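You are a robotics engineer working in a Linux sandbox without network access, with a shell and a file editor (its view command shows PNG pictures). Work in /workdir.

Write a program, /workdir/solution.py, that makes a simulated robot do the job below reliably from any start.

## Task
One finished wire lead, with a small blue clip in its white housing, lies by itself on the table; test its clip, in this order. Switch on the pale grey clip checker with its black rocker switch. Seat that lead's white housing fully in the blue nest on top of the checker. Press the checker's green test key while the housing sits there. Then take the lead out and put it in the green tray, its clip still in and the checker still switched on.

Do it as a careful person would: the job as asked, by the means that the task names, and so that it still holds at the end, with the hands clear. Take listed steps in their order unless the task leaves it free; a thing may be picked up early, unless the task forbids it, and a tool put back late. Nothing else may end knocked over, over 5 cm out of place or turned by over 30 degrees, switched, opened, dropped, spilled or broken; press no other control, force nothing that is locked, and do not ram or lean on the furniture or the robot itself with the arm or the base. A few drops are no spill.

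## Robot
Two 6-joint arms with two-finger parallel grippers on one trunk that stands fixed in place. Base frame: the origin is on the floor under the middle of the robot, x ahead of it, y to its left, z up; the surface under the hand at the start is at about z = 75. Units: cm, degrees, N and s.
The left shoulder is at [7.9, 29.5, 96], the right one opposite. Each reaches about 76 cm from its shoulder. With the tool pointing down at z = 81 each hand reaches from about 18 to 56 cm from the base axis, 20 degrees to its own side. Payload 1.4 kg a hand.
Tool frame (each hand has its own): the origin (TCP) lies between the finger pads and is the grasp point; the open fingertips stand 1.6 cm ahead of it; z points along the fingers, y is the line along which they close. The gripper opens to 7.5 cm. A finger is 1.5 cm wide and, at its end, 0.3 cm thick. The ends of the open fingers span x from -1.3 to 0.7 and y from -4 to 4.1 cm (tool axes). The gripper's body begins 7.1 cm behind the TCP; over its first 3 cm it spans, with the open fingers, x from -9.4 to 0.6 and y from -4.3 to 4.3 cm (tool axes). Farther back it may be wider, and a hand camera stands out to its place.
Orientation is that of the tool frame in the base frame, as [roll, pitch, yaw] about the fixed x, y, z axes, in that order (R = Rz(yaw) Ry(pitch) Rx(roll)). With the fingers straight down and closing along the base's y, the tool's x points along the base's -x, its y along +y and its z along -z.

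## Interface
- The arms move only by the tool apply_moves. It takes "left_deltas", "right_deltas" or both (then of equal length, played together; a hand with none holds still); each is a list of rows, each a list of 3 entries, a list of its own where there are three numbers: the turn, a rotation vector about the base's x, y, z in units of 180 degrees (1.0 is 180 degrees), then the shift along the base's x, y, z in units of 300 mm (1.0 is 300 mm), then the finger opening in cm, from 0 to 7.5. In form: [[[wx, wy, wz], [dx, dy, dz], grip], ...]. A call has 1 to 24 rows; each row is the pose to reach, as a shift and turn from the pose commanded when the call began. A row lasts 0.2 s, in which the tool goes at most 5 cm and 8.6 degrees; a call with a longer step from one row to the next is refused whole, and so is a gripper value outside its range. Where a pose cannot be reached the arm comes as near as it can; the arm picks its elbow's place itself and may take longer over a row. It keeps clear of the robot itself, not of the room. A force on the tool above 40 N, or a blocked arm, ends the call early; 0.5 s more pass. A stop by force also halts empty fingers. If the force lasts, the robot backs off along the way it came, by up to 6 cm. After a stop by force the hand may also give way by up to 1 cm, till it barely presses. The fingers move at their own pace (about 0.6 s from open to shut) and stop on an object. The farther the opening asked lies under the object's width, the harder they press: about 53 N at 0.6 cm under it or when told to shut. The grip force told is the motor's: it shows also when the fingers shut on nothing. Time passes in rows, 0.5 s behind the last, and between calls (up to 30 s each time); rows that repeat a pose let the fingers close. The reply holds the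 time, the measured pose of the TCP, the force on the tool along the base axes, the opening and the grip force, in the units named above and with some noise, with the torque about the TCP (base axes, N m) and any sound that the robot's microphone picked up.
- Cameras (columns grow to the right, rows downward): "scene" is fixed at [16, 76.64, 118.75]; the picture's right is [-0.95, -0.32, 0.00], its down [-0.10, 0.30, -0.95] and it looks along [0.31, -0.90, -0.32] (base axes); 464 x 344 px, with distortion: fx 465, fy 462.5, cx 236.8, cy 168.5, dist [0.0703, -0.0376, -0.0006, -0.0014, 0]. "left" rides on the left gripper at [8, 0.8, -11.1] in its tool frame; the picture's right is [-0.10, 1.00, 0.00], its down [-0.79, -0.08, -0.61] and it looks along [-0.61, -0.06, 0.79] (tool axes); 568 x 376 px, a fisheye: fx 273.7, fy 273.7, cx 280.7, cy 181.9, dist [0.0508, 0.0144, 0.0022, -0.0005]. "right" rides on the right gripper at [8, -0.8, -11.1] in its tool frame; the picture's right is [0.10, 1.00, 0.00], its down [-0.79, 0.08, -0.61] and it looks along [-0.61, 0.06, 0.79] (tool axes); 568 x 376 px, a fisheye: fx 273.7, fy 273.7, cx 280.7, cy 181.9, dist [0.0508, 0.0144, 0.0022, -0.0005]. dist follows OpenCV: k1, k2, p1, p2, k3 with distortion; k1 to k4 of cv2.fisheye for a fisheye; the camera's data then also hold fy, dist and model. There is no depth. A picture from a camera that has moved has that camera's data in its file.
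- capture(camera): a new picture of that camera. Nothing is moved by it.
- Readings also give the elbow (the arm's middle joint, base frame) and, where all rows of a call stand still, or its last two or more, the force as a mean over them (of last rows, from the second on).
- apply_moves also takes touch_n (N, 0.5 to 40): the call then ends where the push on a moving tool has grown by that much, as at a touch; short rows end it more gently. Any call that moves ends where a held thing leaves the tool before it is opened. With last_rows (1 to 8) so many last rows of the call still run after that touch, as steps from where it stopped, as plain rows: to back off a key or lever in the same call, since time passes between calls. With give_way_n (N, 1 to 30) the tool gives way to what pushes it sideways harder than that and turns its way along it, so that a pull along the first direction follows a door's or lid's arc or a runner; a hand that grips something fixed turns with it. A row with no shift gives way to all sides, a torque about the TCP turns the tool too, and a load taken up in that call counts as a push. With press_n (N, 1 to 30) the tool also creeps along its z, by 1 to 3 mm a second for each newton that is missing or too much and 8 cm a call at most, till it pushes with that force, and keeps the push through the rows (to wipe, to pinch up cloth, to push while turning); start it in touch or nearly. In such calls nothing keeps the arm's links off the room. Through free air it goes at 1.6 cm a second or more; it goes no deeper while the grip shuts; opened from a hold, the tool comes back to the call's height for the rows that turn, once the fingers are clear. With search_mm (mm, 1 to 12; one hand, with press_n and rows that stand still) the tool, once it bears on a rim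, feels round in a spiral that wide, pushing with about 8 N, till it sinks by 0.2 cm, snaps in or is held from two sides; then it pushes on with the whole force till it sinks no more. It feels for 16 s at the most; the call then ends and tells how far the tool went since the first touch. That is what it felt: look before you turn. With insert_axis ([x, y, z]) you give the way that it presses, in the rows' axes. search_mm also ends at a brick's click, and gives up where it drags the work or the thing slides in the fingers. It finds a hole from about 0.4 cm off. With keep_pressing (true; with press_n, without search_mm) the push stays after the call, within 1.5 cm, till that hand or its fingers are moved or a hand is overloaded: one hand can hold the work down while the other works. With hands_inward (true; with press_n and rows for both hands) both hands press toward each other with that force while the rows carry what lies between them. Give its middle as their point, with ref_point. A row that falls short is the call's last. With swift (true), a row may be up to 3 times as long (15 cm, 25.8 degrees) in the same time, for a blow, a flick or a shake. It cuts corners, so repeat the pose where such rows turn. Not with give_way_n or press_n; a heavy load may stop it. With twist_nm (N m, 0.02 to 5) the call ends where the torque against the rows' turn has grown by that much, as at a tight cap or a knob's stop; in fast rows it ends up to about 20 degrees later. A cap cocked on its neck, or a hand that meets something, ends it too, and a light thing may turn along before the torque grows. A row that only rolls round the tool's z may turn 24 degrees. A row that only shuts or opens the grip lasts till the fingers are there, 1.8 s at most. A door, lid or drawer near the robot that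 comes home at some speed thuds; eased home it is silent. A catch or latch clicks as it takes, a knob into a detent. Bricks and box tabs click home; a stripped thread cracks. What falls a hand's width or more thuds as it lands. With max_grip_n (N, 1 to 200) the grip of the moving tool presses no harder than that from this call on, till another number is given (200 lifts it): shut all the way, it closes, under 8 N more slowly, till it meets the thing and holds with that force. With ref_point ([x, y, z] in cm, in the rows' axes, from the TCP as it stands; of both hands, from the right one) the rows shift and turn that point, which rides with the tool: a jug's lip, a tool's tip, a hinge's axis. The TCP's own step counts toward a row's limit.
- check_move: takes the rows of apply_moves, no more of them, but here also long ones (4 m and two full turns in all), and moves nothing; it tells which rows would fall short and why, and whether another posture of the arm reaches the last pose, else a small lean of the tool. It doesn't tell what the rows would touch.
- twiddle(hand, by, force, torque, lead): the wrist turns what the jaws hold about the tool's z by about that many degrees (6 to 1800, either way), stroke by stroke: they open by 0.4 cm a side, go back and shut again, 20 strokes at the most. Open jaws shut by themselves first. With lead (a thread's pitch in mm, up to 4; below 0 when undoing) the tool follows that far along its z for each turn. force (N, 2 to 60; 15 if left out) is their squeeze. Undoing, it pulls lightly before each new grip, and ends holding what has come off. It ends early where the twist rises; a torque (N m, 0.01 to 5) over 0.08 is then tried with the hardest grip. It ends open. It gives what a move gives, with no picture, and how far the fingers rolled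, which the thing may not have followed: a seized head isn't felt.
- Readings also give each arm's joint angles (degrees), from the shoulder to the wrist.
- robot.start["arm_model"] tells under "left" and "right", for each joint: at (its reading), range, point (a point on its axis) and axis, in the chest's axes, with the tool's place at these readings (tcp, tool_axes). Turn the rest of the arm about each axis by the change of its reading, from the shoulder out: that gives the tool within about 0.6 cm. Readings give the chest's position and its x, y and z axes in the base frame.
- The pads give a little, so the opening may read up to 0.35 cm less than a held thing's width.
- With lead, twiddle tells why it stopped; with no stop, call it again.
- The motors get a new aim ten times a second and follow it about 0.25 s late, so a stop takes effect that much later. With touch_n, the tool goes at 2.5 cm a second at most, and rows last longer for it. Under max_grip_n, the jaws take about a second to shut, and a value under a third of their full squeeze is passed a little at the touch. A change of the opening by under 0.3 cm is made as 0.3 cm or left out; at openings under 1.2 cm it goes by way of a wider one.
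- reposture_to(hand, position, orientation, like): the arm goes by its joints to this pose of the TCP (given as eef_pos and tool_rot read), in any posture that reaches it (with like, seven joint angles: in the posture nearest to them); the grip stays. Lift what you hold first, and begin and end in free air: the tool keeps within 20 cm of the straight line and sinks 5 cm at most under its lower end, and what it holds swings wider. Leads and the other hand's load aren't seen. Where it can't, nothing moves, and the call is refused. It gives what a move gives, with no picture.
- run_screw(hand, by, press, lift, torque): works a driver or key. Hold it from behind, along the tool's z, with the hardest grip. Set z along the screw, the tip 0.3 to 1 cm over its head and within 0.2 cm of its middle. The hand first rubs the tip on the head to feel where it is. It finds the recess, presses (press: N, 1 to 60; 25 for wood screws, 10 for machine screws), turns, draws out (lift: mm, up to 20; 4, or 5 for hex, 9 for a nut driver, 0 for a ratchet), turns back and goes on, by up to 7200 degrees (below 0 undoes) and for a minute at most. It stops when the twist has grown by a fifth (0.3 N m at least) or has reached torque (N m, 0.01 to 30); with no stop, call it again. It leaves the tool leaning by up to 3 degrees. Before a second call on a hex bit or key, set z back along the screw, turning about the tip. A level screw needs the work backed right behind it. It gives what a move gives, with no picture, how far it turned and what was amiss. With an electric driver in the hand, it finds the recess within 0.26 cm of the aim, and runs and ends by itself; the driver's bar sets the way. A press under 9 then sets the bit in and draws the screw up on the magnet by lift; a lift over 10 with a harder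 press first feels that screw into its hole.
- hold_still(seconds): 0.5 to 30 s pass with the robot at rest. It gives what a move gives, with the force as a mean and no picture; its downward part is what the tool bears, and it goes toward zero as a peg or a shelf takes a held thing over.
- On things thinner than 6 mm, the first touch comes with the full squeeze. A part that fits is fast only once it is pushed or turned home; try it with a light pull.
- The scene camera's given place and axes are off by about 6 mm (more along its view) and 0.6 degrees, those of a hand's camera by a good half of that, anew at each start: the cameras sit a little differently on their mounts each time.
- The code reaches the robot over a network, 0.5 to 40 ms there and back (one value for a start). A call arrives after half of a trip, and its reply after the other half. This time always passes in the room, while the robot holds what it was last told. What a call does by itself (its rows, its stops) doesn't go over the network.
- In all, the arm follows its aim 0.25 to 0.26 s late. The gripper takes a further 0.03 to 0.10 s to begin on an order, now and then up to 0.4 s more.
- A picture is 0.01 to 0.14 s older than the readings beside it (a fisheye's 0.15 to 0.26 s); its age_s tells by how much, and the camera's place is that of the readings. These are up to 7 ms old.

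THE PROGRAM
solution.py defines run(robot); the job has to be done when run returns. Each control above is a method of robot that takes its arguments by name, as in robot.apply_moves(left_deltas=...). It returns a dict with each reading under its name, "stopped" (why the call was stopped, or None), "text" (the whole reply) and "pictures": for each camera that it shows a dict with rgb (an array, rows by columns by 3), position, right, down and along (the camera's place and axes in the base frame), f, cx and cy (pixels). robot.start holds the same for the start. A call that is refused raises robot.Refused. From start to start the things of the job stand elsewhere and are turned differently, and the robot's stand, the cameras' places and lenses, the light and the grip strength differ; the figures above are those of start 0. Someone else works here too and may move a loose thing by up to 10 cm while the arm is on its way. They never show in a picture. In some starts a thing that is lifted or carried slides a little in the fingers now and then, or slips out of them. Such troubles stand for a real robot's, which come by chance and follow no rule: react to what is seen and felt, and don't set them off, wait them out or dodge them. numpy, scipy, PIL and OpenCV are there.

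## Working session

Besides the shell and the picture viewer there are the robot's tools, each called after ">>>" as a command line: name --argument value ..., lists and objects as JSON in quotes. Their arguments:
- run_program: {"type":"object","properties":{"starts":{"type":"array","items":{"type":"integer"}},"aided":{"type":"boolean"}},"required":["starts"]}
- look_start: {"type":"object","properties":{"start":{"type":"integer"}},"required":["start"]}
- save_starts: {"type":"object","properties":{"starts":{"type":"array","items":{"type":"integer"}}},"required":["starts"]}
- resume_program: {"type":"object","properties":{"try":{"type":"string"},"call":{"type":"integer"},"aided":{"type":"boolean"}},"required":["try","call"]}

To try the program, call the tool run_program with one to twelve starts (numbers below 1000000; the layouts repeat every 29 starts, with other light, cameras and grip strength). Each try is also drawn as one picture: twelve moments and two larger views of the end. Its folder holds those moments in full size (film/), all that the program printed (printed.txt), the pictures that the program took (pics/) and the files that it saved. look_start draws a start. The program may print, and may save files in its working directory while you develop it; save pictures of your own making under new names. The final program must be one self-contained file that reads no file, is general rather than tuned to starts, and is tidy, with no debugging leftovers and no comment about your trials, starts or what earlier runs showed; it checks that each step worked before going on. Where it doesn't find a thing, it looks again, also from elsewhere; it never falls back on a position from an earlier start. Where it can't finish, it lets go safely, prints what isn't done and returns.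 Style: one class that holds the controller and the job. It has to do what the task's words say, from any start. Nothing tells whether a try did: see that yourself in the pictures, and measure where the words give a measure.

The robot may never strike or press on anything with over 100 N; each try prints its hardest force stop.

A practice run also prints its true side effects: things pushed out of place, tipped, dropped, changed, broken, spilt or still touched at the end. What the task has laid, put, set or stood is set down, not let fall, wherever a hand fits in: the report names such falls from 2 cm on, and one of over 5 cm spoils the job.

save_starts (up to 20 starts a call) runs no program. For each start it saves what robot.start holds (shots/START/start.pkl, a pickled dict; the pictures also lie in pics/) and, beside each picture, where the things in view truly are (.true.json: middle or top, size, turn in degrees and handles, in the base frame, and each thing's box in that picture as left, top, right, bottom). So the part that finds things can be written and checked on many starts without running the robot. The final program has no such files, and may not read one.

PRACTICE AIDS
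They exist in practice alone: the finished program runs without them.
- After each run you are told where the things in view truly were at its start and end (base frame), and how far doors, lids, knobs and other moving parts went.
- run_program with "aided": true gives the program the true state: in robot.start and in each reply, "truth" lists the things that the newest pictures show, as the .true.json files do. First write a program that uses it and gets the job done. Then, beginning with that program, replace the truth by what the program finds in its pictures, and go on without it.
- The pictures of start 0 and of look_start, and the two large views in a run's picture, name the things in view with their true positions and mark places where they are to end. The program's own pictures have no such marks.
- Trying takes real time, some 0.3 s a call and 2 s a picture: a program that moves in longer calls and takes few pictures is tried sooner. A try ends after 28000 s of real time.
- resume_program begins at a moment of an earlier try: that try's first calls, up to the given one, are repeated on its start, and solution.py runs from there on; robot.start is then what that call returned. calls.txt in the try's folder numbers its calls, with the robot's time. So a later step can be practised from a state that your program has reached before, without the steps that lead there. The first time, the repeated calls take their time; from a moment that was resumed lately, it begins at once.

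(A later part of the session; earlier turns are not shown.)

```bash
cd /workdir && sed -n 1,420p dev/core.py
```

```text
"""Tests the clip of the lone wire lead in the clip checker, then lays the lead in the green tray.

Units are cm and degrees. A pose is a 4 x 4 matrix. The housing's frame has x toward its nose and y across its
width. The checker's frame has its origin in the middle of the nest's mouth, z up and the test key toward -x.
"""
from itertools import product
from types import SimpleNamespace

import cv2
import numpy as np
from scipy.optimize import least_squares
from scipy.spatial.transform import Rotation

HANDS = ("left", "right")
MOST_STEPS, MOST_TROUBLES = 40, 9
TABLE = 75.0
TABLE_AREA = (15, 80), (-40, 40)
SEARCH_PLACES = [(x, y) for x in (58, 38) for y in (0, 18, -18)]

HOUSING = np.array([1.2, 0.55, 0.4])  # half sizes, as for all boxes below
BODY_AT, BODY = np.array([0, 0, -0.06]), np.array([1.2, 0.55, 0.34])  # the housing without its latch
CLIP_AT, CLIP = np.array([-1.325, 0, 0.1]), np.array([0.125, 0.42, 0.17])
NOSE, WIRE_END = np.array([1.2, 0, 0]), np.array([-13.8, 1.4, 0])
TRAY, TRAY_WALL, TRAY_FLOOR = np.array([8.3, 4.25, 1.3]), 0.25, -0.9
NEST_HEIGHT, NEST_DEPTH, DECK = 5.7, 1.3, -1.645
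NEST, MOUTH = np.array([1.49, 1.59, -DECK / 2]), np.array([0.475, 0.615])
CASE_AT, CASE = np.array([-1.22, -3.16, (DECK - NEST_HEIGHT) / 2]), np.array([4.97, 6.46, (DECK + NEST_HEIGHT) / 2])
KEY_TOP, KEY_RADIUS = np.array([-3.9, -3.2, -0.8]), 0.8
ROCKER_AT, ROCKER, ROCKER_TILT = np.array([-3.9, 0.61, DECK]), np.array([0.684, 1.087, 0.537]), 12.0
LAMPS = {"no clip": (-1.75, -5.0, -1.57), "pass": (-0.28, -5.0, -1.57), "power": (1.19, -5.0, -1.57)}
LAMP_RADIUS = 0.3

TIP_Z, TIP_FRONT, TIP_BACK = 1.6, 0.59, -0.52  # the end of a finger, in the tool's frame
WRIST_TO_TCP, WRIST_LINK, FOREARM_BEND = np.array([4.4, 0.0, 16.63]), 7.4, 13.76
HULL = np.array([(x, y, z) for x, z in ((0.6, 1.6), (0.6, -7.1), (-9.4, -7.1)) for y in (-4.4, 4.4)]
                + [(9.5, 0, -10), (9.5, 0, -12.3)])  # corners of the open gripper and of its camera
FINGERTIP = np.array([TIP_FRONT, 0, TIP_Z])
WIDE_OPEN, AJAR = 7.5, 2.8
EMPTY, EDGEWISE, OVERFULL = 0.35, 0.8, 1.5  # openings that tell what shut fingers hold
FINGERS = np.array([(x, side * (AJAR / 2 + 0.3 + 0.2 * back), TIP_Z - back) for back in range(7) for side in (-1, 1)
                    for x in (TIP_FRONT, TIP_BACK - 0.88 * back)])
PLAY = np.array([0.18, 0.7, 0.45, 0.4, 0.33, 0.3])  # degrees by which friction holds each joint short of its aim
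STIFFNESS = np.array([8000, 8000, 8000, 1000, 1000, 1000])  # of the joints, in N cm a radian
JOINTS = [0, 1, 3, 4, 5, 6]  # the third of the seven readings belongs to no joint
X, Y, Z = np.eye(3)


# ---------------------------------------------------------------- geometry

def unit(v):
    return v / np.linalg.norm(v, axis=-1, keepdims=True)


def turn(axis, degrees):
    """The rotation matrix about the x (0), y (1) or z (2) axis."""
    c, s = np.cos(np.radians(degrees)), np.sin(np.radians(degrees))
    i, j = (axis + 1) % 3, (axis + 2) % 3
    matrix = np.eye(3)
    matrix[i, i], matrix[i, j], matrix[j, i], matrix[j, j] = c, -s, s, c
    return matrix


def pose(position=(0, 0, 0), rotation=np.eye(3)):
    matrix = np.eye(4)
    matrix[:3, :3], matrix[:3, 3] = rotation, position
    return matrix


def inverse(frame):
    return pose(-frame[:3, 3] @ frame[:3, :3], frame[:3, :3].T)


def place(frame, points):
    return np.asarray(points, float) @ frame[:3, :3].T + frame[:3, 3]


def shifted(frame, shift):
    return pose(frame[:3, 3] + shift, frame[:3, :3])


def nudged(frame, step):
    """The frame after a shift (step[:3]) and a turn (step[3:]) along its own axes."""
    return frame @ pose(step[:3], cv2.Rodrigues(np.radians(step[3:]))[0])


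def difference(frame, other):
    """The step that nudges one frame into the other."""
    between = inverse(frame) @ other
    return np.r_[between[:3, 3], Rotation.from_matrix(between[:3, :3]).as_rotvec(degrees=True)]


def heading(vector):
    return np.degrees(np.arctan2(vector[1], vector[0]))


def level(frame, height=None):
    return pose((*frame[:2, 3], frame[2, 3] if height is None else height), turn(2, heading(frame[:3, 0])))


def first(results):
    return next((result for result in results if result is not None), None)


def facing(tilt, yaw):
    """The tool's rotation when it is raised from straight down by tilt, toward yaw, its camera underneath."""
    return turn(2, yaw) @ turn(1, 180 - tilt)


FLIP = pose(rotation=turn(0, 180))


# ---------------------------------------------------------------- kinematics

def read_arm(start, hand):
    """An arm's build and state. Its offsets, shift and mount stand for the errors of its readings."""
    model = start["arm_model"][hand]
    points = np.array(model["point"]) + start["chest position"]
    arm = SimpleNamespace(
        name=hand, side=1 if hand == "left" else -1, base=np.r_[points[0, :2], points[1, 2]],
        shoulder=np.linalg.norm(points[1, :2] - points[0, :2]), upper=np.linalg.norm(points[3] - points[1]),
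        fore=np.linalg.norm(points[4] - points[3]), limits=np.array(model["range"])[JOINTS],
        offsets=np.zeros(6), shift=np.zeros(3), mount=read_mount(start, hand), mount_share=0.0,
        opening=start[hand + "_gripper_width"], grip=WIDE_OPEN, load=np.zeros(6), held=None, parked=False)
    arm.q = arm.aim = read_joints(arm, start)
    return arm


def forward(arm, q):
    pitches = np.radians([q[1], q[1] + q[2] - FOREARM_BEND, q[1] + q[2] + q[3]])
    links = np.array([arm.upper, arm.fore, WRIST_LINK])
    swing = turn(2, -arm.side * q[0])
    wrist = swing @ [arm.shoulder + links @ np.sin(pitches), 0, links @ np.cos(pitches)]
    rotation = swing @ turn(1, q[1] + q[2] + q[3]) @ turn(0, arm.side * (90 - q[4])) @ turn(2, -arm.side * q[5])
    return pose(arm.base + wrist + rotation @ WRIST_TO_TCP, rotation)


def backward(arm, tool):
    """The joint angles for a pose of the tool; NaN where the arm is too short."""
    wrist = place(tool, -WRIST_TO_TCP) - arm.base
    swing = heading(wrist)
    m = turn(2, -swing) @ tool[:3, :3]
    pitch = np.arctan2(m[0, 2], m[2, 2]) % (2 * np.pi)
    lean, roll = np.degrees([np.arcsin(np.clip(-m[1, 2], -1, 1)), np.arctan2(m[1, 0], m[1, 1])])
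    out = np.hypot(*wrist[:2]) - arm.shoulder - WRIST_LINK * np.sin(pitch)
    up = wrist[2] - WRIST_LINK * np.cos(pitch)
    cosine = (out ** 2 + up ** 2 - arm.upper ** 2 - arm.fore ** 2) / (2 * arm.upper * arm.fore)
    if abs(cosine) > 1:
        return np.full(6, np.nan)
    bend = np.arccos(cosine)
    shoulder = np.degrees(np.arctan2(out, up) - np.arctan2(arm.fore * np.sin(bend), arm.upper + arm.fore * cosine))
    elbow = np.degrees(bend) + FOREARM_BEND
    return np.array([-arm.side * swing, shoulder, elbow, np.degrees(pitch) - shoulder - elbow,
                     90 - arm.side * lean, -arm.side * roll])


def tool_pose(arm, q):
    """Where the tool truly is at these readings."""
    return shifted(forward(arm, q + arm.offsets), arm.shift)


def joints_for(arm, tool):
    return backward(arm, shifted(tool, -arm.shift)) - arm.offsets


def jacobian(arm, q, point=(0, 0, 0)):
    """Shift of a point of the tool and turn of the tool, along the base's axes, for a degree of each joint."""
    tool = forward(arm, q) @ pose(point)
    steps = np.array([difference(tool, forward(arm, q + 0.01 * joint) @ pose(point)) for joint in np.eye(6)]) / 0.01
    return np.kron(np.eye(2), tool[:3, :3]) @ steps.T


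def read_joints(arm, reply):
    """The joint angles, which are read to a tenth of a degree, made finer by the reading of the tool's place."""
    q = np.array(reply[arm.name + "_joint angles"])[JOINTS]
    slopes = jacobian(arm, q)[:3]
    miss = reply[arm.name + "_eef_pos"] - forward(arm, q)[:3, 3]
    return q + slopes.T @ np.linalg.solve(slopes @ slopes.T + 0.2 * np.eye(3), miss)


def lowest(tool):
    return place(tool, HULL)[:, 2].min()


def joint_room(arm, q):
    """Degrees left to the nearest joint limit or to a stretched elbow; below zero where q cannot be taken."""
    if np.isnan(q).any():
        return -1.0
    return min((q - arm.limits[:, 0]).min(), (arm.limits[:, 1] - q).min(), (q[2] - FOREARM_BEND - 8) / 2)


# ---------------------------------------------------------------- cameras

def read_tool(reply, hand):
    return pose(reply[hand + "_eef_pos"], Rotation.from_euler("xyz", reply[hand + "_tool_rot"], degrees=True).as_matrix())


def read_mount(start, hand):
    """The pose of a hand's camera on its gripper, as the robot gives it."""
    picture = start["pictures"][hand]
    u, _, w = np.linalg.svd(np.array([picture["right"], picture["down"], picture["along"]], float).T)
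    return inverse(read_tool(start, hand)) @ pose(picture["position"], u @ w)


def read_view(picture, arm):
    """A hand camera's picture in linear and in log light, with its lens and the arm's state when it was taken."""
    linear = (np.asarray(picture["rgb"], np.float32) / 255) ** 2.2
    return SimpleNamespace(
        linear=linear, log=np.log(cv2.GaussianBlur(linear, (0, 0), 0.8) + 0.004), size=np.array(linear.shape[1::-1]),
        focal=np.array([picture["f"], picture.get("fy", picture["f"])]), middle=np.array([picture["cx"], picture["cy"]]),
        lens=np.r_[np.asarray(picture["dist"], float)[::-1], 1.0], arm=arm, q=arm.q, opening=arm.opening)


def camera_pose(view):
    return tool_pose(view.arm, view.q) @ view.arm.mount


def project(view, points):
    """Pixels of points in the camera's frame."""
    radius = np.hypot(points[..., 0], points[..., 1]) + 1e-9
    theta = np.arctan2(radius, points[..., 2])
    scale = theta * np.polyval(view.lens, np.minimum(theta, 1.6) ** 2) / radius
    return points[..., :2] * scale[..., None] * view.focal + view.middle


def in_picture(view, pixels, margin=3):
    return np.all((pixels >= margin) & (pixels < view.size - margin), axis=-1)


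def sample(image, pixels, how=cv2.INTER_LINEAR):
    return cv2.remap(image, pixels.astype(np.float32), None, how, borderMode=cv2.BORDER_REPLICATE)


def gripper_mask(view):
    """Where the camera's own gripper covers the picture."""
    mask = np.zeros(view.size[::-1], np.uint8)
    half, to_camera = view.opening / 2, inverse(view.arm.mount)
    pieces = [[(x, y, z) for x in (-9, 1.2) for y in (-5.5, 0, 5.5) for z in (-6.0, -9)]]
    for side in (-1, 1):
        pieces.append([(x, side * (half + out), z) for x, out, z in (
            (0.7, -0.1, 1.7), (0.7, 0.45, 1.7), (-0.6, -0.1, 1.7), (-4.5, -0.1, -2.5), (-8, -0.1, -6),
            (0.8, -0.1, -6), (0.8, 2.2, -6))])
    for piece in pieces:
        cv2.fillConvexPoly(mask, cv2.convexHull(project(view, place(to_camera, piece)).round().astype(np.int32)), 1)
    mask[int(project(view, place(to_camera, [0, 0, -6.5]))[1]):] = 1
    return mask


def top_view(view, height, step, area=TABLE_AREA):
    """The picture laid on a level plane: its points, their log colours and which of them the camera sees."""
    xs, ys = (np.arange(low, high, step) for low, high in area)
    points = np.stack(np.broadcast_arrays(xs[None], ys[:, None], height), -1)
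    pixels = project(view, place(inverse(camera_pose(view)), points))
    seen = in_picture(view, pixels) & (sample(gripper_mask(view), pixels, cv2.INTER_NEAREST) == 0)
    return points, sample(view.log, pixels), seen


# ---------------------------------------------------------------- outlines
# An outline is what an eye sees of a thing's edges, in the thing's frame: an array of rows that hold a point, the
# outward direction there, and the mix of red, green and blue that grows in that direction, or ANY change of colour.

ANY = (0, 0, 0)


def outline(points, outward, mix):
    points = np.reshape(points, (-1, 3))
    return np.hstack([points, np.reshape(outward, (-1, 3)), np.tile(np.asarray(mix, float), (len(points), 1))])


def edge_outline(eye, start, end, inside, mix, count, span=(0.15, 0.85)):
    start, end = np.asarray(start, float), np.asarray(end, float)
    points = start + np.linspace(*span, count)[:, None] * (end - start)
    outward = unit(np.cross(end - start, points - eye))
    return outline(points, outward * np.sign(((points - inside) * outward).sum(1))[:, None], mix)


def box_outline(eye, frame, half, bevel, mix, count, standing=False):
    """The silhouette of a box with rounded edges; a standing box has sharp edges at its foot."""
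    eye, parts = place(inverse(frame), eye), [np.zeros((0, 9))]
    for along, sign_a, sign_b in product(range(3), (-1, 1), (-1, 1)):
        a, b = (along + 1) % 3, (along + 2) % 3
        if (sign_a * eye[a] > half[a]) == (sign_b * eye[b] > half[b]):
            continue
        corner = np.zeros(3)
        corner[[a, b]] = sign_a, sign_b
        radius = 0 if standing and corner[2] < 0 else bevel
        middle, reach = corner * (half - radius), np.eye(3)[along] * (half[along] - bevel)
        part = edge_outline(eye, middle - reach, middle + reach, middle - corner, mix, count, (0.1, 0.9))
        parts.append(outline(place(frame, part[:, :3] + radius * part[:, 3:6]), part[:, 3:6] @ frame[:3, :3].T, mix))
    return np.vstack(parts)


def face_outline(eye, half, height, mix, counts):
    """The four edges of a level rectangle."""
    corners = [(sx * half[0], sy * half[1], height) for sx, sy in ((1, -1), (1, 1), (-1, 1), (-1, -1))]
    return np.vstack([edge_outline(eye, corners[i], corners[(i + 1) % 4], height * Z, mix, counts[i % 2], (0.2, 0.8))
                      for i in range(4)])


def key_outline(eye):
    parts = []
    for side, height, bevel in ((0, KEY_TOP[2], 0.12), (180, DECK, 0.0)):
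        around = np.radians(heading(KEY_TOP - eye) + side + np.linspace(-77, 77, 10))
        radial = np.c_[np.cos(around), np.sin(around), 0 * around]
        points = np.r_[KEY_TOP[:2], height - bevel] + (KEY_RADIUS - bevel) * radial
        outward = unit(np.cross(np.cross(Z, radial), points - eye))
        outward *= np.sign((outward * (radial + (Z if bevel else -Z))).sum(1))[:, None]
        parts.append(outline(points + bevel * outward, outward, (1, 0, 0)))
    return np.vstack(parts)


def lamp_outline(eye, middle):
    across = unit(np.cross(middle - eye, Z))
    around = np.linspace(0, 2 * np.pi, 8, endpoint=False)[:, None]
    outward = np.cos(around) * across + np.sin(around) * np.cross(unit(middle - eye), across)
    return outline(middle + LAMP_RADIUS * outward, outward, (0, 0, 1))


def behind_box(eye, points, frame, half):
    """Which points a box hides from the eye."""
    eye, points = place(inverse(frame), eye), place(inverse(frame), points)
    way = points - eye + 1e-9
    first, second = (-half - eye) / way, (half - eye) / way
    enter = np.minimum(first, second).max(1)
    return (enter < np.maximum(first, second).min(1)) & (enter < 0.995)


def checker_outline(eye, lit):
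    rocker = pose(ROCKER_AT, turn(0, ROCKER_TILT if "power" in lit else -ROCKER_TILT))
    nest = pose((0, 0, DECK / 2))
    case = box_outline(eye, pose(CASE_AT), CASE, 0.47, (0, 0, -1), 14)
    parts = [np.vstack([box_outline(eye, nest, NEST, 0.04, (1, 0, 0), 8, standing=True),
                        face_outline(eye, MOUTH, 0, (0, 0.5, 0.5), (5, 5))[:20 if eye[2] > 3 else 0]]),
             key_outline(eye), box_outline(eye, rocker, ROCKER, 0.12, (0.3, 0.4, 0.3), 5),
             np.vstack([lamp_outline(eye, np.array(middle)) for name, middle in LAMPS.items() if name not in lit])]
    parts = [part[part[:, 2] > DECK - 0.02] for part in parts] + [case[case[:, 2] > 0.5 - NEST_HEIGHT]]
    solids = [(nest, NEST + 0.1), (pose(KEY_TOP - 0.45 * Z), np.array([0.8, 0.8, 0.55])), (rocker, ROCKER + 0.1)]
    for i, (frame, half) in enumerate(solids):
        parts = [part if k == i else part[~behind_box(eye, part[:, :3], frame, half)] for k, part in enumerate(parts)]
    return np.vstack(parts)


def finger_outline(eye, opening):
    parts, mix = [], (0.3, 0.4, 0.3)
    for side in (-1, 1):
        y = side * opening / 2
        front, back, outer = (TIP_FRONT, y, TIP_Z), (TIP_BACK, y, TIP_Z), (TIP_FRONT, y + side * 0.3, TIP_Z)
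        inside = np.array([0, y + side * 0.4, 0])
        parts += [edge_outline(eye, front, outer, inside, mix, 3, (0.35, 0.65)),
                  edge_outline(eye, front, back, inside, mix, 4, (0.3, 0.8)),
                  edge_outline(eye, back, (TIP_BACK - 1.32, y, 0.1), inside, mix, 6, (0.2, 1.0)),
                  edge_outline(eye, outer, (TIP_FRONT + 0.05, y + side * 0.747, -1.2), inside, mix, 8, (0.15, 0.9))]
    return np.vstack(parts)


def draw_outline(view, in_camera, shape, masked):
    """The edges of a thing that are in the picture, with their pixels and their outward directions there."""
    edges = shape(inverse(in_camera)[:3, 3])
    pixels = project(view, place(in_camera, edges[:, :3]))
    normals = unit(project(view, place(in_camera, edges[:, :3] + 0.02 * edges[:, 3:6])) - pixels)
    keep = in_picture(view, pixels)
    if masked and len(edges):
        keep &= sample(gripper_mask(view), pixels[None], cv2.INTER_NEAREST)[0] == 0
    return edges[keep], pixels[keep], normals[keep]


def match_outline(view, guess, shape, reach, depths=(0,), yaws=(0,), masked=True):
    """Slides an outline over the picture; gives the thing's pose in the camera where the contrast fits best."""
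    best, stride = (-np.inf, guess), 1 if reach <= 12 else 2
    shifts = np.array(list(product(range(-reach, reach + 1, stride), repeat=2)))
    for depth, yaw in product(depths, yaws):
        trial = shifted(guess, depth * unit(guess[:3, 3])) @ pose(rotation=turn(2, yaw))
        edges, pixels, normals = draw_outline(view, trial, shape, masked)
        if len(edges) < 8:
            continue
        spots = pixels + shifts[:, None]
        change = sample(view.log, spots + 1.5 * normals) - sample(view.log, spots - 1.5 * normals)
        either = np.tanh(np.linalg.norm(change, axis=2) / 0.6) * np.where(change.sum(2) < 0, 0.6, 0.4)
        rise = np.where(edges[:, 6:].any(1), (change * edges[:, 6:]).sum(2), either)
        scores = np.clip(rise, -0.4, 0.6).mean(1)
        if scores.max() > best[0]:
            near = project(view, trial[:3, 3] + 0.01 * np.eye(3)) - project(view, trial[:3, 3])
            best = scores.max(), shifted(trial, 0.01 * np.linalg.pinv(near.T) @ shifts[scores.argmax()])
    return best[1]


def find_edges(view, edges, pixels, normals, reach):
    """Along each normal, the offset of the steepest rise, and whether there is a clear one."""
    steps = np.arange(-reach - 1, reach + 1.01, 0.25)
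    line = pixels[:, None] + steps[:, None] * normals[:, None]
    colours = sum(sample(view.linear, line + k * (normals[:, ::-1] * (1, -1))[:, None], cv2.INTER_CUBIC) for k in (-1, 0, 1))
    inner, outer = colours[:, :len(steps) // 3].mean(1) + 0.01, colours[:, -len(steps) // 3:].mean(1) + 0.01
    mix = np.where(edges[:, 6:].any(1, keepdims=True), edges[:, 6:], unit((outer - inner + 1e-6) / (outer + inner) ** 2))
    profile = (colours * mix[:, None]).sum(2)
    hue = mix.sum(1) == 0  # such an edge is not to be mistaken for a shadow's
    profile[hue] /= colours[hue].sum(2) + 0.1
    rise = profile[:, 4:] - profile[:, :-4]
    rows, peak = np.arange(len(edges)), rise[:, 2:-2].argmax(1) + 2
    before, top, after = rise[rows, peak - 2], rise[rows, peak], rise[rows, peak + 2]
    offsets = steps[peak + 2] + 0.25 * (after - before) / np.maximum(2 * top - before - after, 1e-6)
    return offsets, (top >= np.maximum(before, after)) & (top > 0.05 * np.abs(profile).mean(1) + 0.002)


def fit_outline(view, to_camera, shape, guess, spread, reaches, prior=None, masked=True):
    """Fits a thing's pose, in the frame that to_camera starts from, to its edges in a picture.

    shape gives the thing's outline for an eye; spread says how far the pose may lie from the prior. Gives the pose,
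    its covariance and the share of the outline that was found."""
    frame, prior, stiffness = guess, guess if prior is None else prior, np.diag(1 / np.square(spread))
    information, share = stiffness, 0.0
    for reach in reaches:
        edges, pixels, normals = draw_outline(view, to_camera @ frame, shape, masked)
        if len(edges) < 8:
            break
        offsets, clear = find_edges(view, edges, pixels, normals, reach)

        def misses(trial):
            return (((project(view, place(to_camera @ trial, edges[:, :3])) - pixels) * normals).sum(1) - offsets)[clear]

        for _ in range(3):
            miss = misses(frame)
```

```bash
cd /workdir && sed -n 420,714p dev/core.py
```

```text
            miss = misses(frame)
            slopes = np.array([misses(nudged(frame, 1e-3 * axis)) - miss for axis in np.eye(6)]) / 1e-3
            weights = (1 + (miss / (0.35 * reach)) ** 2) ** -2 / 0.5 ** 2
            information = (slopes * weights) @ slopes.T + stiffness
            pull = stiffness @ difference(frame, prior) - slopes @ (weights * miss)
            frame = nudged(frame, np.linalg.solve(information, pull))
        share = np.sum(np.abs(misses(frame)) < 0.7) / len(edges)
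    return SimpleNamespace(pose=frame, covariance=np.linalg.inv(information), share=share)


def fit_standing(view, guess, shape, reach, yaws, play, reaches):
    """Fits a thing that stands level near the guess, its height uncertain by play. Gives its pose and its share."""
    camera = camera_pose(view)
    start = camera @ match_outline(view, inverse(camera) @ guess, shape, reach, yaws=yaws)
    sight = start[:3, 3] - camera[:3, 3]
    start = shifted(start, sight * (guess[2, 3] - start[2, 3]) / sight[2])
    fit = fit_outline(view, inverse(camera), shape, start, [2, 2, play, 0.4, 0.4, 12], reaches)
    return level(fit.pose), fit.share


def fit_mount(view, mount):
    """Where the camera truly sits on its gripper, from the fingertips in its picture."""
    def shape(eye):
        return finger_outline(eye, view.opening)

    rough = match_outline(view, inverse(mount), shape, 20, depths=(-0.8, -0.4, 0, 0.4, 0.8), masked=False)
    fit = fit_outline(view, pose(), shape, rough, [0.5] * 3 + [0.01, 0.01, 0.2], (3, 2, 1.5), masked=False)
    return inverse(fit.pose), fit.share


# ---------------------------------------------------------------- finding things

def grid(xs, ys):
    return np.array(list(product(xs, ys)), float)


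def match_pattern(view, height, step, contrasts, yaws, needed=1.0):
    """Scores a pattern at every place of a level plane; gives the places, the best scores and their yaws.

    A contrast holds points inside, points outside, and the mix of log colours by which they differ by about 1. The
    weakest contrast counts. Of each set of points the needed share must be in view."""
    points, colours, seen = top_view(view, height, step)
    pad = int(max(np.linalg.norm(np.vstack(c[:2]), axis=1).max() for c in contrasts) / step) + 2
    maps = [np.pad(np.where(seen, colours @ np.float32(mix) + 1j, 0).astype(np.complex64), pad) for *_, mix in contrasts]
    best, best_yaw = np.zeros(seen.shape), np.zeros(seen.shape)
    for yaw in yaws:
        def mean(image, spots):
            cells = pad + np.rint(spots @ turn(2, yaw)[:2, :2].T / step).astype(int)
            total = sum(image[row:row + seen.shape[0], col:col + seen.shape[1]] for col, row in cells)
            return total.real / np.where(total.imag >= needed * len(spots), total.imag, np.nan)

        score = np.min([mean(image, inside) - mean(image, outside) for image, (inside, outside, _) in zip(maps, contrasts)], 0)
        best_yaw[score > best] = yaw
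        best = np.fmax(best, score)
    return points, best, best_yaw


def peaks(points, scores, yaws, least, apart, count):
    """The level poses at the highest scores."""
    scores = scores.copy()
    for _ in range(count):
        at = np.unravel_index(scores.argmax(), scores.shape)
        if scores[at] < least:
            return
        scores[np.linalg.norm(points - points[at], axis=2) < apart] = 0
        yield pose(points[at], turn(2, yaws[at]))


def fit_checker(view, guess, lit, rough):
    """The checker's pose in the camera, from a rough or a close guess in the base frame; None if it isn't there."""
    def shape(eye):
        return checker_outline(eye, lit)

    start = inverse(camera_pose(view)) @ guess
    depths = np.linalg.norm(start[:3, 3]) * np.array((-0.08, -0.04, 0, 0.04, 0.08) if rough else (-0.02, 0, 0.02))
    start = match_outline(view, start, shape, 18 if rough else 10, depths, range(-20, 21, 5) if rough else (0,))
    fit = fit_outline(view, pose(), shape, start, [2] * 3 + [5] * 3, (4, 3, 2, 1.5))
    return fit if fit.share > 0.6 else None


def lit_lamps(view, checker):
    """The lamps that are not darker than the deck beside them."""
    to_camera = inverse(camera_pose(view)) @ checker
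    lamps = np.array(list(LAMPS.values())) + 0.12 * Z
    own, deck = (sample(view.log, project(view, place(to_camera, points))[None])[0].max(1) for points in (lamps, lamps + 1.2 * Y))
    return {name for name, light in zip(LAMPS, own) if light > np.median(deck) - 0.1}


def spot_checker(view):
    """Rough poses at which a green key and a blue nest stand on a pale deck."""
    key, nest = grid([KEY_TOP[0]], [KEY_TOP[1]]), grid((-0.8, 0.8), (-0.8, 0.8))
    deck = np.array([(-3.9, -1.5), (-3.9, -4.9), (-1.9, -3.2), (0.5, -3.4), (-4.5, -7)])
    contrasts = [(key, deck, (-0.8, 0.8, 0)), (nest, deck, (-1, 0, 1)), (deck, nest, (0.7, 0, 0))]
    found = match_pattern(view, TABLE + NEST_HEIGHT - 0.7, 0.3, contrasts, range(0, 360, 10))
    return [shifted(spot, 0.7 * Z) for spot in peaks(*found, 0.4, 3, 3)]


def spot_housings(view):
    """Rough poses of white housings that lie by themselves, near enough to be made out; each comes both ways round."""
    height, body = TABLE + 0.6, grid((-0.7, 0, 0.7), [0])
    beside = [grid((-0.7, 0, 0.7), [y]) for y in (-1.3, 1.3)] + [grid([x], (-0.4, 0.4)) for x in (-2.1, 2.1)]
    contrasts = [(body, side, (0, 0, 1)) for side in beside] + [(body, np.vstack(beside[:2]), (-1, 0.5, 1))]
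    points, scores, yaws = match_pattern(view, height, 0.15, contrasts, range(0, 180, 10))
    scores[np.linalg.norm(points - camera_pose(view)[:3, 3], axis=2) > 55] = 0
    _, colours, seen = top_view(view, height, 0.15)
    blue, tint = colours[..., 2], colours[..., 2] - colours[..., 0]
    for spot in peaks(points, scores, yaws, 0.4, 2, 6):
        distance = np.linalg.norm(points - spot[:3, 3], axis=2)
        own = distance < 0.4
        white = seen & (blue > blue[own].mean() - 0.5) & (abs(tint - tint[own].mean()) < 0.3)
        if white[(distance > 2.2) & (distance < 4)].mean() < 0.03:
            yield from (spot, spot @ pose(rotation=turn(2, 180)))


def housing_outline(eye):
    """The housing's silhouette and its rear edge; from the latch's side also the clip, which the wires hide below."""
    body = box_outline(eye, pose(BODY_AT), BODY, 0.02, ANY, 10)
    corners = BODY_AT + BODY * [(-1, side * 0.8, np.sign(eye[2])) for side in (-1, 1)]
    rear = edge_outline(eye, *corners, corners.mean(0) + X, (-1, 0, 1) if eye[2] > 0 else ANY, 10)
    clip = box_outline(eye, pose(CLIP_AT), CLIP, 0.02, (1, 0, -1), 6)
    clip = clip[~behind_box(eye, clip[:, :3], pose(BODY_AT), BODY) & (clip[:, 0] < -BODY[0] - 0.05) & (eye[2] > 0)]
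    return np.vstack([body[body[:, 0] > 0.05 - BODY[0]], rear, clip])


def body_outline(eye):
    return box_outline(eye, pose(), BODY, 0.02, ANY, 10)


def colours_at(view, frame, xs, ys, z):
    """The log colours on a level grid of a frame, a row for each y."""
    points = [[(x, y, z) for x in xs] for y in ys]
    return sample(view.log, project(view, place(inverse(camera_pose(view)) @ frame, points)))


def blueness(view, frame, xs, z):
    """The greatest excess of blue over red among some places along a frame's x."""
    return (colours_at(view, frame, xs, (-0.2, 0, 0.2), z) @ (-1, 0, 1)).mean(0).max()


def shows_clip(view, housing):
    """Whether a housing's rear end is bluer than its middle and its nose; from afar the clip blurs into the table."""
    ends = np.linspace(1.0, 1.75, 6)
    margin = np.interp(np.linalg.norm(housing[:3, 3] - camera_pose(view)[:3, 3]), (20, 32), (0.9, 0.25))
    return blueness(view, housing, -ends, 0.2) > blueness(view, housing, [0, *ends], 0.2) + margin


def shows_wire(view, housing):
    """Whether a yellow streak leads away from a housing's rear end."""
    across = (colours_at(view, housing, np.linspace(-2, -3.2, 7), np.linspace(-0.9, 0.9, 13), -0.1) @ (0, 1, -1)).mean(1)
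    return across[3:-3].max() > max(across[0], across[-1]) + 0.1


def fit_lying_housing(view, guesses, table, reach, yaws):
    """The pose of the lead's housing near one of the guesses, or None. Lying latch down, it hides its clip."""
    for shape, guess in product((housing_outline, body_outline), guesses):
        housing, share = fit_standing(view, level(guess, table + HOUSING[2]), shape, reach, yaws, 0.05, (3, 2, 1.5))
        if share > 0.35 and shows_clip(view, housing):
            return housing
        if share > 0.35 and shape is body_outline and shows_wire(view, housing):
            return housing @ FLIP
    return None


def nest_is_filled(view, checker):
    """Whether something far less blue than the nest's front stands in its mouth."""
    mouth, front = (blueness(view, checker, [x], z) for x, z in ((-HOUSING[2], 0.2), (-NEST[0], -0.5)))
    return mouth < front - 0.5


def fit_held_housing(view, guess, reach):
    """The pose of a housing that fingers hold near the guess; None if there is none."""
    to_camera = inverse(camera_pose(view))
    start = camera_pose(view) @ match_outline(view, to_camera @ guess, housing_outline, reach, masked=False)
    fit = fit_outline(view, to_camera, housing_outline, start, [0.5] * 3 + [1] * 3, (3, 2, 1.5), guess, masked=False)
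    return fit.pose if fit.share > 0.5 else None


def tray_outline(eye):
    """The tray's silhouette without its upright corners, which are rounded off."""
    edges = box_outline(eye, pose(), TRAY, 0.25, (1, -1, 0), 12)
    return edges[abs(edges[:, 2]) > TRAY[2] - 0.25]


def fit_tray(view, guess):
    """The pose of the green tray's middle, if it stands near the guess."""
    tray, share = fit_standing(view, level(guess, TABLE + TRAY[2]), tray_outline, 24, range(-8, 9, 2), 0.1, (5, 3, 2))
    return tray if share > 0.3 else None


def find_tray(view):
    """The pose of the green tray's middle; None if too little of it is in view."""
    long, short, green = (-6, -3, 0, 3, 6), (-2.5, 0, 2.5), (-1, 1, 0)
    walls = [(grid(long, [3.2 * side]), grid(long, [6 * side]), green) for side in (-1, 1)]
    walls.append((grid((-7.2, 7.2), short), grid((-10, 10), short), green))
    spots = peaks(*match_pattern(view, TABLE + TRAY[2], 0.3, walls, range(0, 180, 4), 0.5), 0.5, 5, 2)
    return first(fit_tray(view, spot) for spot in spots)


def find_filled_tray(view):
    """The pose of the green tray's middle, if something white is seen through its opening."""
    tray = find_tray(view)
    if tray is None:
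        return None
    points, colours, seen = top_view(view, TABLE + 2 * TRAY[2], 0.1, tray[:2, 3:] + (-10, 10))
    inside = seen & np.all(abs(place(inverse(tray), points)[..., :2]) < TRAY[:2] - 0.6, axis=2)
    white = inside & np.all(colours - np.median(colours[inside], axis=0) > (1.0, 0.3, 0.5), axis=2)
    return tray if cv2.erode(white.astype(np.uint8), np.ones((6, 6))).any() else None


# ---------------------------------------------------------------- grips, as poses of the tool on the housing

SEATED = pose((0, 0, HOUSING[0] - NEST_DEPTH), turn(1, 90))  # in the checker's frame: nose down, latch at its mark
LEAN = (7, 9)
NOSE_TILT = 15
EASY_LAYING = 40


def entering(side, corner, lean):
    """The housing's pose in the checker's frame as it leans, by a share of its full lean, on a corner of its nose.

    The corner's place counts from the corner of the mouth that it is to find."""
    signs = np.array([1, side, 1])
    tilt = turn(1, lean * LEAN[0]) @ turn(0, -side * lean * LEAN[1])
    return pose(signs * (np.r_[MOUTH, 0] + corner), tilt @ SEATED[:3, :3]) @ pose(-signs * HOUSING)


def grip_at(corner, rotation):
    """The tool's pose with the front corner of its fingertips at a point."""
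    return pose(corner - rotation @ (TIP_FRONT, 0, TIP_Z), rotation)


def nose_grip(tilt):
    """On the nose half, from the latch's side."""
    return grip_at((0.2 + 0.65 * np.tan(np.radians(tilt)), 0, -HOUSING[2]), facing(tilt, 0))


def reversed_nose_grip(tilt):
    """On the nose half, from the latch's side, with the camera over the nose."""
    return grip_at((1.25, 0, -HOUSING[2]), facing(tilt, 180))


def rear_grip(tilt=60):
    """On the rear end, from the side opposite the latch; with the nose down the tool is raised by tilt."""
    return grip_at((-0.35, 0, 0.25), turn(1, -90) @ facing(tilt, 0))


def on_nose(held):
    return place(inverse(held), TIP_Z * Z)[0] > 0


def second_grip(held):
    """The grip for the other hand: on the half and from the side that the first hand leaves free."""
    grip = rear_grip() if on_nose(held) else reversed_nose_grip(NOSE_TILT)
    return grip if grip[2, 2] * held[2, 2] < 0 else FLIP @ grip


def layings(held):
    """Costs and poses of the tool, in a tray's frame, with the lead's nose on the floor; the cheapest come first.

    The wire best falls inside from a lead that is let go flat, unrolled, along the diagonal and close to the wall."""
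    def cost(option):
        rise, roll, skew, gap, _ = option
        return rise + 80 * np.sin(np.radians(roll)) ** 2 + (14 - abs(skew)) / 2 + 50 * (gap - 0.4)

    chord = turn(2, heading(NOSE - WIRE_END)).T
    options = product(range(0, 80, 5), range(-180, 180, 15), range(-14, 15, 7), (0.4, 0.8, 1.25, 2.25), (0, 180))
    for option in sorted(options, key=cost):
        rise, roll, skew, gap, end = option
        nose = pose((TRAY[0] - TRAY_WALL - gap) * X, turn(1, rise) @ turn(0, roll) @ chord)
        housing = pose(rotation=turn(2, end + skew)) @ nose @ pose(-NOSE)
        tool = housing @ inverse(held)
        under_housing, under_fingers = housing[2, 3] - abs(housing[2, :3]) @ HOUSING, place(tool, FINGERS)[:, 2].min()
        if under_fingers > under_housing - 0.7:
            yield cost(option), shifted(tool, (TRAY_FLOOR - min(under_housing, under_fingers)) * Z)


def clears_tray(tool):
    """Whether a gripper, given in the tray's frame, keeps off the tray's rim and sides; it may graze an end wall."""
    fingers = place(tool, FINGERS)
    inside = np.all(abs(fingers[:, :2]) < TRAY[:2] - TRAY_WALL + (0.6, -0.4), axis=1)
    return np.all(inside | (fingers[:, 2] > TRAY[2] + 0.5)) and place(tool, HULL[2:])[:, 2].min() > TRAY[2] + 1.5


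def centred(held):
    """A housing's pose in the tool's frame once the fingers have squared it between them."""
    nose = unit(held[:3, 0] * (1, 0, 1))
    across = Y * np.sign(held[1, 1])
    return pose(held[:3, 3] * (1, 0, 1), np.c_[nose, across, np.cross(nose, across)])


def viewpoint(arm, target, distance, slant, yaw, roll=0):
    """The tool's pose from which its camera sees a point clear of the fingers; slant counts from straight down."""
    sight = facing(slant, yaw) @ turn(2, roll)
    rotation = sight @ turn(1, 22)
    return pose(target - distance * sight[:, 2] - rotation @ arm.mount[:3, 3], rotation)
```

```bash
cd /workdir && sed -n 1,270p dev/job.py
```

```text
# ---------------------------------------------------------------- the job

class ClipTest:
    """Drives the two arms and does the job. A step that fails raises RuntimeError."""

    def __init__(self, robot):
        self.robot = robot
        self.arms = [read_arm(robot.start, hand) for hand in HANDS]
        self.checker = self.tray = self.lead = None  # where each was last seen
        self.free_place = None
        self.sightings, self.lit = [], set()
        self.surveyed = self.seated = self.tested = self.in_tray = False
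        for arm in self.arms:
            self.learn_mount(read_view(robot.start["pictures"][arm.name], arm))

    # ------------------------------------------------------------ controller

    def tool(self, arm):
        return tool_pose(arm, arm.q)

    def other(self, arm):
        return self.arms[arm is self.arms[0]]

    def room(self, arm, *tools):
        return min(joint_room(arm, joints_for(arm, tool)) for tool in tools)

    def reach(self, arm, tool):
        q = joints_for(arm, tool)
        if joint_room(arm, q) < 1:
            raise RuntimeError(f"the {arm.name} arm cannot reach")
        return q

    def send(self, arm, aims):
        """Plays joint aims, one a row."""
        arm.parked = False
        for at in range(0, len(aims), 24):
            start, part = forward(arm, arm.aim), aims[at:at + 24]
            rows = [[(Rotation.from_matrix(tool[:3, :3] @ start[:3, :3].T).as_rotvec() / np.pi).tolist(),
                     ((tool[:3, 3] - start[:3, 3]) / 30).tolist(), arm.grip] for tool in (forward(arm, q) for q in part)]
            holding = [each for each in self.arms if each.held is not None and each.opening > EMPTY]
            reply = self.robot.apply_moves(**{arm.name + "_deltas": rows})
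            for each in self.arms:
                each.q, each.opening = read_joints(each, reply), reply[each.name + "_gripper_width"]
            arm.aim = arm.q if reply["stopped"] else part[-1]
            if any(each.opening < EMPTY for each in holding):
                raise RuntimeError("the housing slipped out of the fingers")
            if reply["stopped"]:
                raise RuntimeError(reply["stopped"])

    def follow(self, arm, goals, loads=np.zeros((1, 6)), hold=0):
        """Takes the joints through goals; each aim leads its goal by the friction that holds the joint back."""
        before = np.array([arm.q] * 3 + goals)[:-3]
        aims = list(goals + PLAY * np.tanh((goals - before) / 0.15) + loads)
        arm.load = loads[-1]
        self.send(arm, aims + aims[-1:] * hold)

    def slide(self, arm, tool, step=1.2):
        """Moves the tool along a straight line, slowing toward its end."""
        start = self.tool(arm)
        way = difference(start, tool)
        count = int(2.1 * (np.linalg.norm(way / (1, 1, 1, 3, 3, 3)) / step) ** 0.8) + 1
        shares = np.sin(np.pi / 2 * np.arange(1, count + 1) / count)
        self.follow(arm, [self.reach(arm, nudged(start, way * share)) for share in shares])

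    def settle(self, arm, tool, within):
        """Works the joints through their friction until the fingertips are at their place."""
        for _ in range(8):
            miss = difference(self.tool(arm) @ pose(FINGERTIP), tool @ pose(FINGERTIP))
            if np.linalg.norm(miss[:3]) < within and np.linalg.norm(miss[3:]) < 1:
                return
            self.slide(arm, tool)

    def push(self, arm, point, *stages):
        """Goes through stages: a pose, the force that a point of the tool is to exert there, and a number of rows.

        The joints are soft, so each is aimed past its goal by as much as that force bends it."""
        goals, loads = [arm.q], [arm.load]
        for tool, force, rows in stages:
            goal = self.reach(arm, tool)
            load = np.degrees(force @ np.degrees(jacobian(arm, goal, point)[:3]) / STIFFNESS)
            goals += list(np.linspace(goals[-1], goal, rows + 1)[1:])
            loads += list(np.linspace(loads[-1], load, rows + 1)[1:])
        self.follow(arm, goals[1:], np.array(loads[1:]))

    def route(self, arm, start, end, splits=2):
        """Joint goals from one free pose to another, by a way that doesn't sag toward the table."""
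        tools = [tool_pose(arm, q) for q in np.linspace(start, end, 41)]
        heights = np.array([lowest(tool) for tool in tools])
        sag = min(heights[0], heights[-1], TABLE + 12) - heights.min()
        if sag > 1 and splits:
            via = joints_for(arm, shifted(tools[heights.argmin()], (sag + 2) * Z))
            if joint_room(arm, via) > 1:
                return self.route(arm, start, via, splits - 1) + self.route(arm, via, end, splits - 1)
        steps = np.array([difference(a, b) for a, b in zip(tools, tools[1:])])
        count = int(40 * max(np.linalg.norm(steps[:, :3], axis=1).max() / 3.3, np.linalg.norm(steps[:, 3:], axis=1).max() / 6)) + 3
        even = np.arange(1, count + 1) / count
        return list(start + (even / 2 + (1 - np.cos(np.pi * even)) / 4)[:, None] * (end - start))

    def travel(self, arm, tool):
        self.follow(arm, self.route(arm, arm.q, self.reach(arm, tool)), hold=1)

    def go(self, arm, tool):
        """Travels to a pose once the other arm is out of the way."""
        self.park(self.other(arm))
        self.travel(arm, tool)

    def park(self, arm):
        if not arm.parked:
            self.travel(arm, pose(arm.base + (22, 2 * arm.side, 2), facing(0, 0)))
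            arm.parked = True

    def back_off(self, arm, distance):
        self.slide(arm, self.tool(arm) @ pose(-distance * Z))

    def set_grip(self, arm, opening):
        if arm.grip != opening:
            arm.grip = opening
            self.send(arm, [arm.aim] * 3)

    def grasp(self, arm, housing):
        """Shuts the fingers on a housing whose pose is known."""
        held = centred(inverse(self.tool(arm)) @ housing)
        self.set_grip(arm, 0.0)
        if not EMPTY < arm.opening < OVERFULL:
            self.set_grip(arm, AJAR)
            raise RuntimeError("the fingers missed the housing")
        arm.held = held if arm.opening > EDGEWISE else held @ pose(rotation=turn(0, 90))

    def release(self, arm):
        self.lead, arm.held = self.tool(arm) @ arm.held, None
        self.set_grip(arm, AJAR)

    def look(self, arm):
        view = read_view(self.robot.capture(camera=arm.name)["pictures"][arm.name], arm)
        self.learn_mount(view)
        return view

    # ------------------------------------------------------------ finding things

    def learn_mount(self, view):
        arm = view.arm
        if arm.mount_share < 0.85 and view.opening > 6:
            mount, share = fit_mount(view, arm.mount)
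            if share > max(arm.mount_share, 0.5):
                arm.mount, arm.mount_share = mount, share

    def search(self, name, find, arm, near=None):
        """Looks at one place after another, the last known one first, until find gives something."""
        start = arm.base if near is None else near[:3, 3]
        places = sorted(SEARCH_PLACES, key=lambda point: np.linalg.norm(point - start[:2]))
        for point in ([] if near is None else [start]) + places:
            point = np.array([*point[:2], TABLE])
            views = [(each, viewpoint(each, point, 36, slant, heading(point - each.base) / 2))
                     for each in (arm, self.other(arm)) for slant in (10, 20, 35, 50)]
            for each, tool in [view for view in views if self.room(*view) > 8][:1]:
                self.go(each, tool)
                found = find(self.look(each))
                if found is not None:
                    return found
        raise RuntimeError(f"the {name} is not to be seen")

    def sight_checker(self, view, rough=True):
        """Looks for the checker where it was last, then all over the picture."""
        fit = None if self.checker is None else fit_checker(view, self.checker, self.lit, rough)
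        fit = fit or first(fit_checker(view, spot, self.lit, True) for spot in spot_checker(view))
        if fit:
            self.checker = camera_pose(view) @ fit.pose
        return fit

    def check_checker(self, arm):
        """Sights the checker anew from where the arm is; gives the picture."""
        view, before = self.look(arm), self.checker
        if not self.sight_checker(view, rough=False):
            self.back_off(arm, 5)
            self.search("checker", self.sight_checker, arm, before)
            raise RuntimeError("the checker was lost from view")
        if np.linalg.norm(self.checker[:3, 3] - before[:3, 3]) > 1.5:
            raise RuntimeError("the checker has moved")
        return view

    def sight_lead(self, view):
        spots = list(spot_housings(view))
        if self.lead is not None:
            spots.sort(key=lambda spot: np.linalg.norm(spot[:3, 3] - self.lead[:3, 3]))
        return fit_lying_housing(view, spots, TABLE, 5, range(-40, 41, 5))

    def sight_held(self, view, guess, reach):
        housing = fit_held_housing(view, guess, reach)
        if housing is None:
            raise RuntimeError("the housing is not to be seen in the fingers")
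        return housing

    def check_held(self, view):
        """Sees anew how the housing lies in the camera's own hand."""
        tool = self.tool(view.arm)
        view.arm.held = centred(inverse(tool) @ self.sight_held(view, tool @ view.arm.held, 12))

    def calibrate(self, arm, count=5):
        """Sees the checker from postures that differ widely and finds the errors of the arm's readings."""
        target = place(self.checker, KEY_TOP / 2)
        tools = [viewpoint(arm, target, distance, slant, heading(target - arm.base) + yaw, roll)
                 for distance, slant, yaw, roll in product((22, 30, 40), (30, 45, 60), (-35, 0, 35), (-60, 0, 60))]
        postures = [joints_for(arm, tool) for tool in tools if lowest(tool) > TABLE + 11
                    and place(inverse(self.checker) @ tool, HULL)[:, 0].max() < 3]
        postures = np.array([q for q in postures if joint_room(arm, q) > 10])
        taken = [postures.mean(0)]
        for _ in range(2 * count):
            q = postures[np.linalg.norm(postures[:, None] - taken, axis=2).min(1).argmax()]
            taken.append(q)
            self.go(arm, tool_pose(arm, q))
            view = self.look(arm)
            fit = self.sight_checker(view)
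            if fit:
                self.sightings.append((view, fit))
                if abs(self.solve_calibration()).max() > 8:
                    raise RuntimeError("the sightings of the checker disagree")
            if sum(view.arm is arm for view, _ in self.sightings) >= count:
                return
        raise RuntimeError("the checker is not seen well enough")

    def solve_calibration(self):
        """Fits the arms' errors and the checker's place to the sightings; gives the misses in standard deviations."""
        spread = np.r_[np.tile([2, 2, 2, 2, 2, 4, 0.5, 0.5, 0.5], 2)]

        def misses(values):
            for arm, own in zip(self.arms, values[:18].reshape(2, 9)):
                arm.offsets, arm.shift = own[:6], own[6:]
            self.checker = pose((*values[18:20], TABLE + NEST_HEIGHT), turn(2, values[20]))
            return np.concatenate([values[:18] / spread] + [
                difference(self.checker, camera_pose(view) @ fit.pose) / np.sqrt(np.diag(fit.covariance) + np.repeat((0.01, 0.06), 3))
                for view, fit in self.sightings])

        start = np.r_[np.zeros(18), self.checker[:2, 3], heading(self.checker[:3, 0])]
        return misses(least_squares(misses, start, loss="soft_l1", f_scale=2).x)

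    # ------------------------------------------------------------ planning

    def can_seat(self, arm, held):
        tools = [self.checker @ housing @ inverse(held) for housing in (SEATED, entering(arm.side, 0.4 * X, 1))]
        return self.room(arm, *tools) > 3 and place(tools[0], HULL[2:])[:, 2].min() > TABLE + 2.8

    def nest_arms(self):
        """The arms that can work at the nest, the one nearer to the tray first."""
        arms = [arm for arm in self.arms if self.can_seat(arm, inverse(rear_grip()))]
        if not arms:
            raise RuntimeError("the nest is out of reach")
        return sorted(arms, key=lambda arm: np.linalg.norm(self.tray[:3, 3] - arm.base))

    def laying(self, arm, held, tray):
        """The cheapest way to lay the lead in a tray: its cost and, in the tray's frame, a high, a low and a last pose."""
        for cost, tool in layings(held):
            if clears_tray(tool):
                inward = -np.sign(place(tool @ held, NOSE)[0]) * X
                way = [shifted(tool, inward + 5 * Z), shifted(tool, inward + 0.8 * Z), tool]
                if self.room(arm, *tray @ way) > 8:
                    return SimpleNamespace(cost=cost, way=way)
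        return SimpleNamespace(cost=np.inf, way=None)

    def picking(self, likely):
        """The arm and the grip with which to pick the lead up; once it is tested, those that lay it best in the tray."""
        lead = level(self.lead)
        grips = [nose_grip(tilt) for tilt in (10, 20, 30, 40)] + [reversed_nose_grip(tilt) for tilt in (15, 30, 40)]
        options = [(arm, grip) for arm, grip in product((likely, self.other(likely)), grips)
                   if self.room(arm, lead @ grip, shifted(lead @ grip, 8 * Z)) > 8]
        if not options:
            raise RuntimeError("the lead lies out of reach")
        return min(options, key=lambda option: self.tested and self.laying(option[0], inverse(option[1]), self.tray).cost)
```

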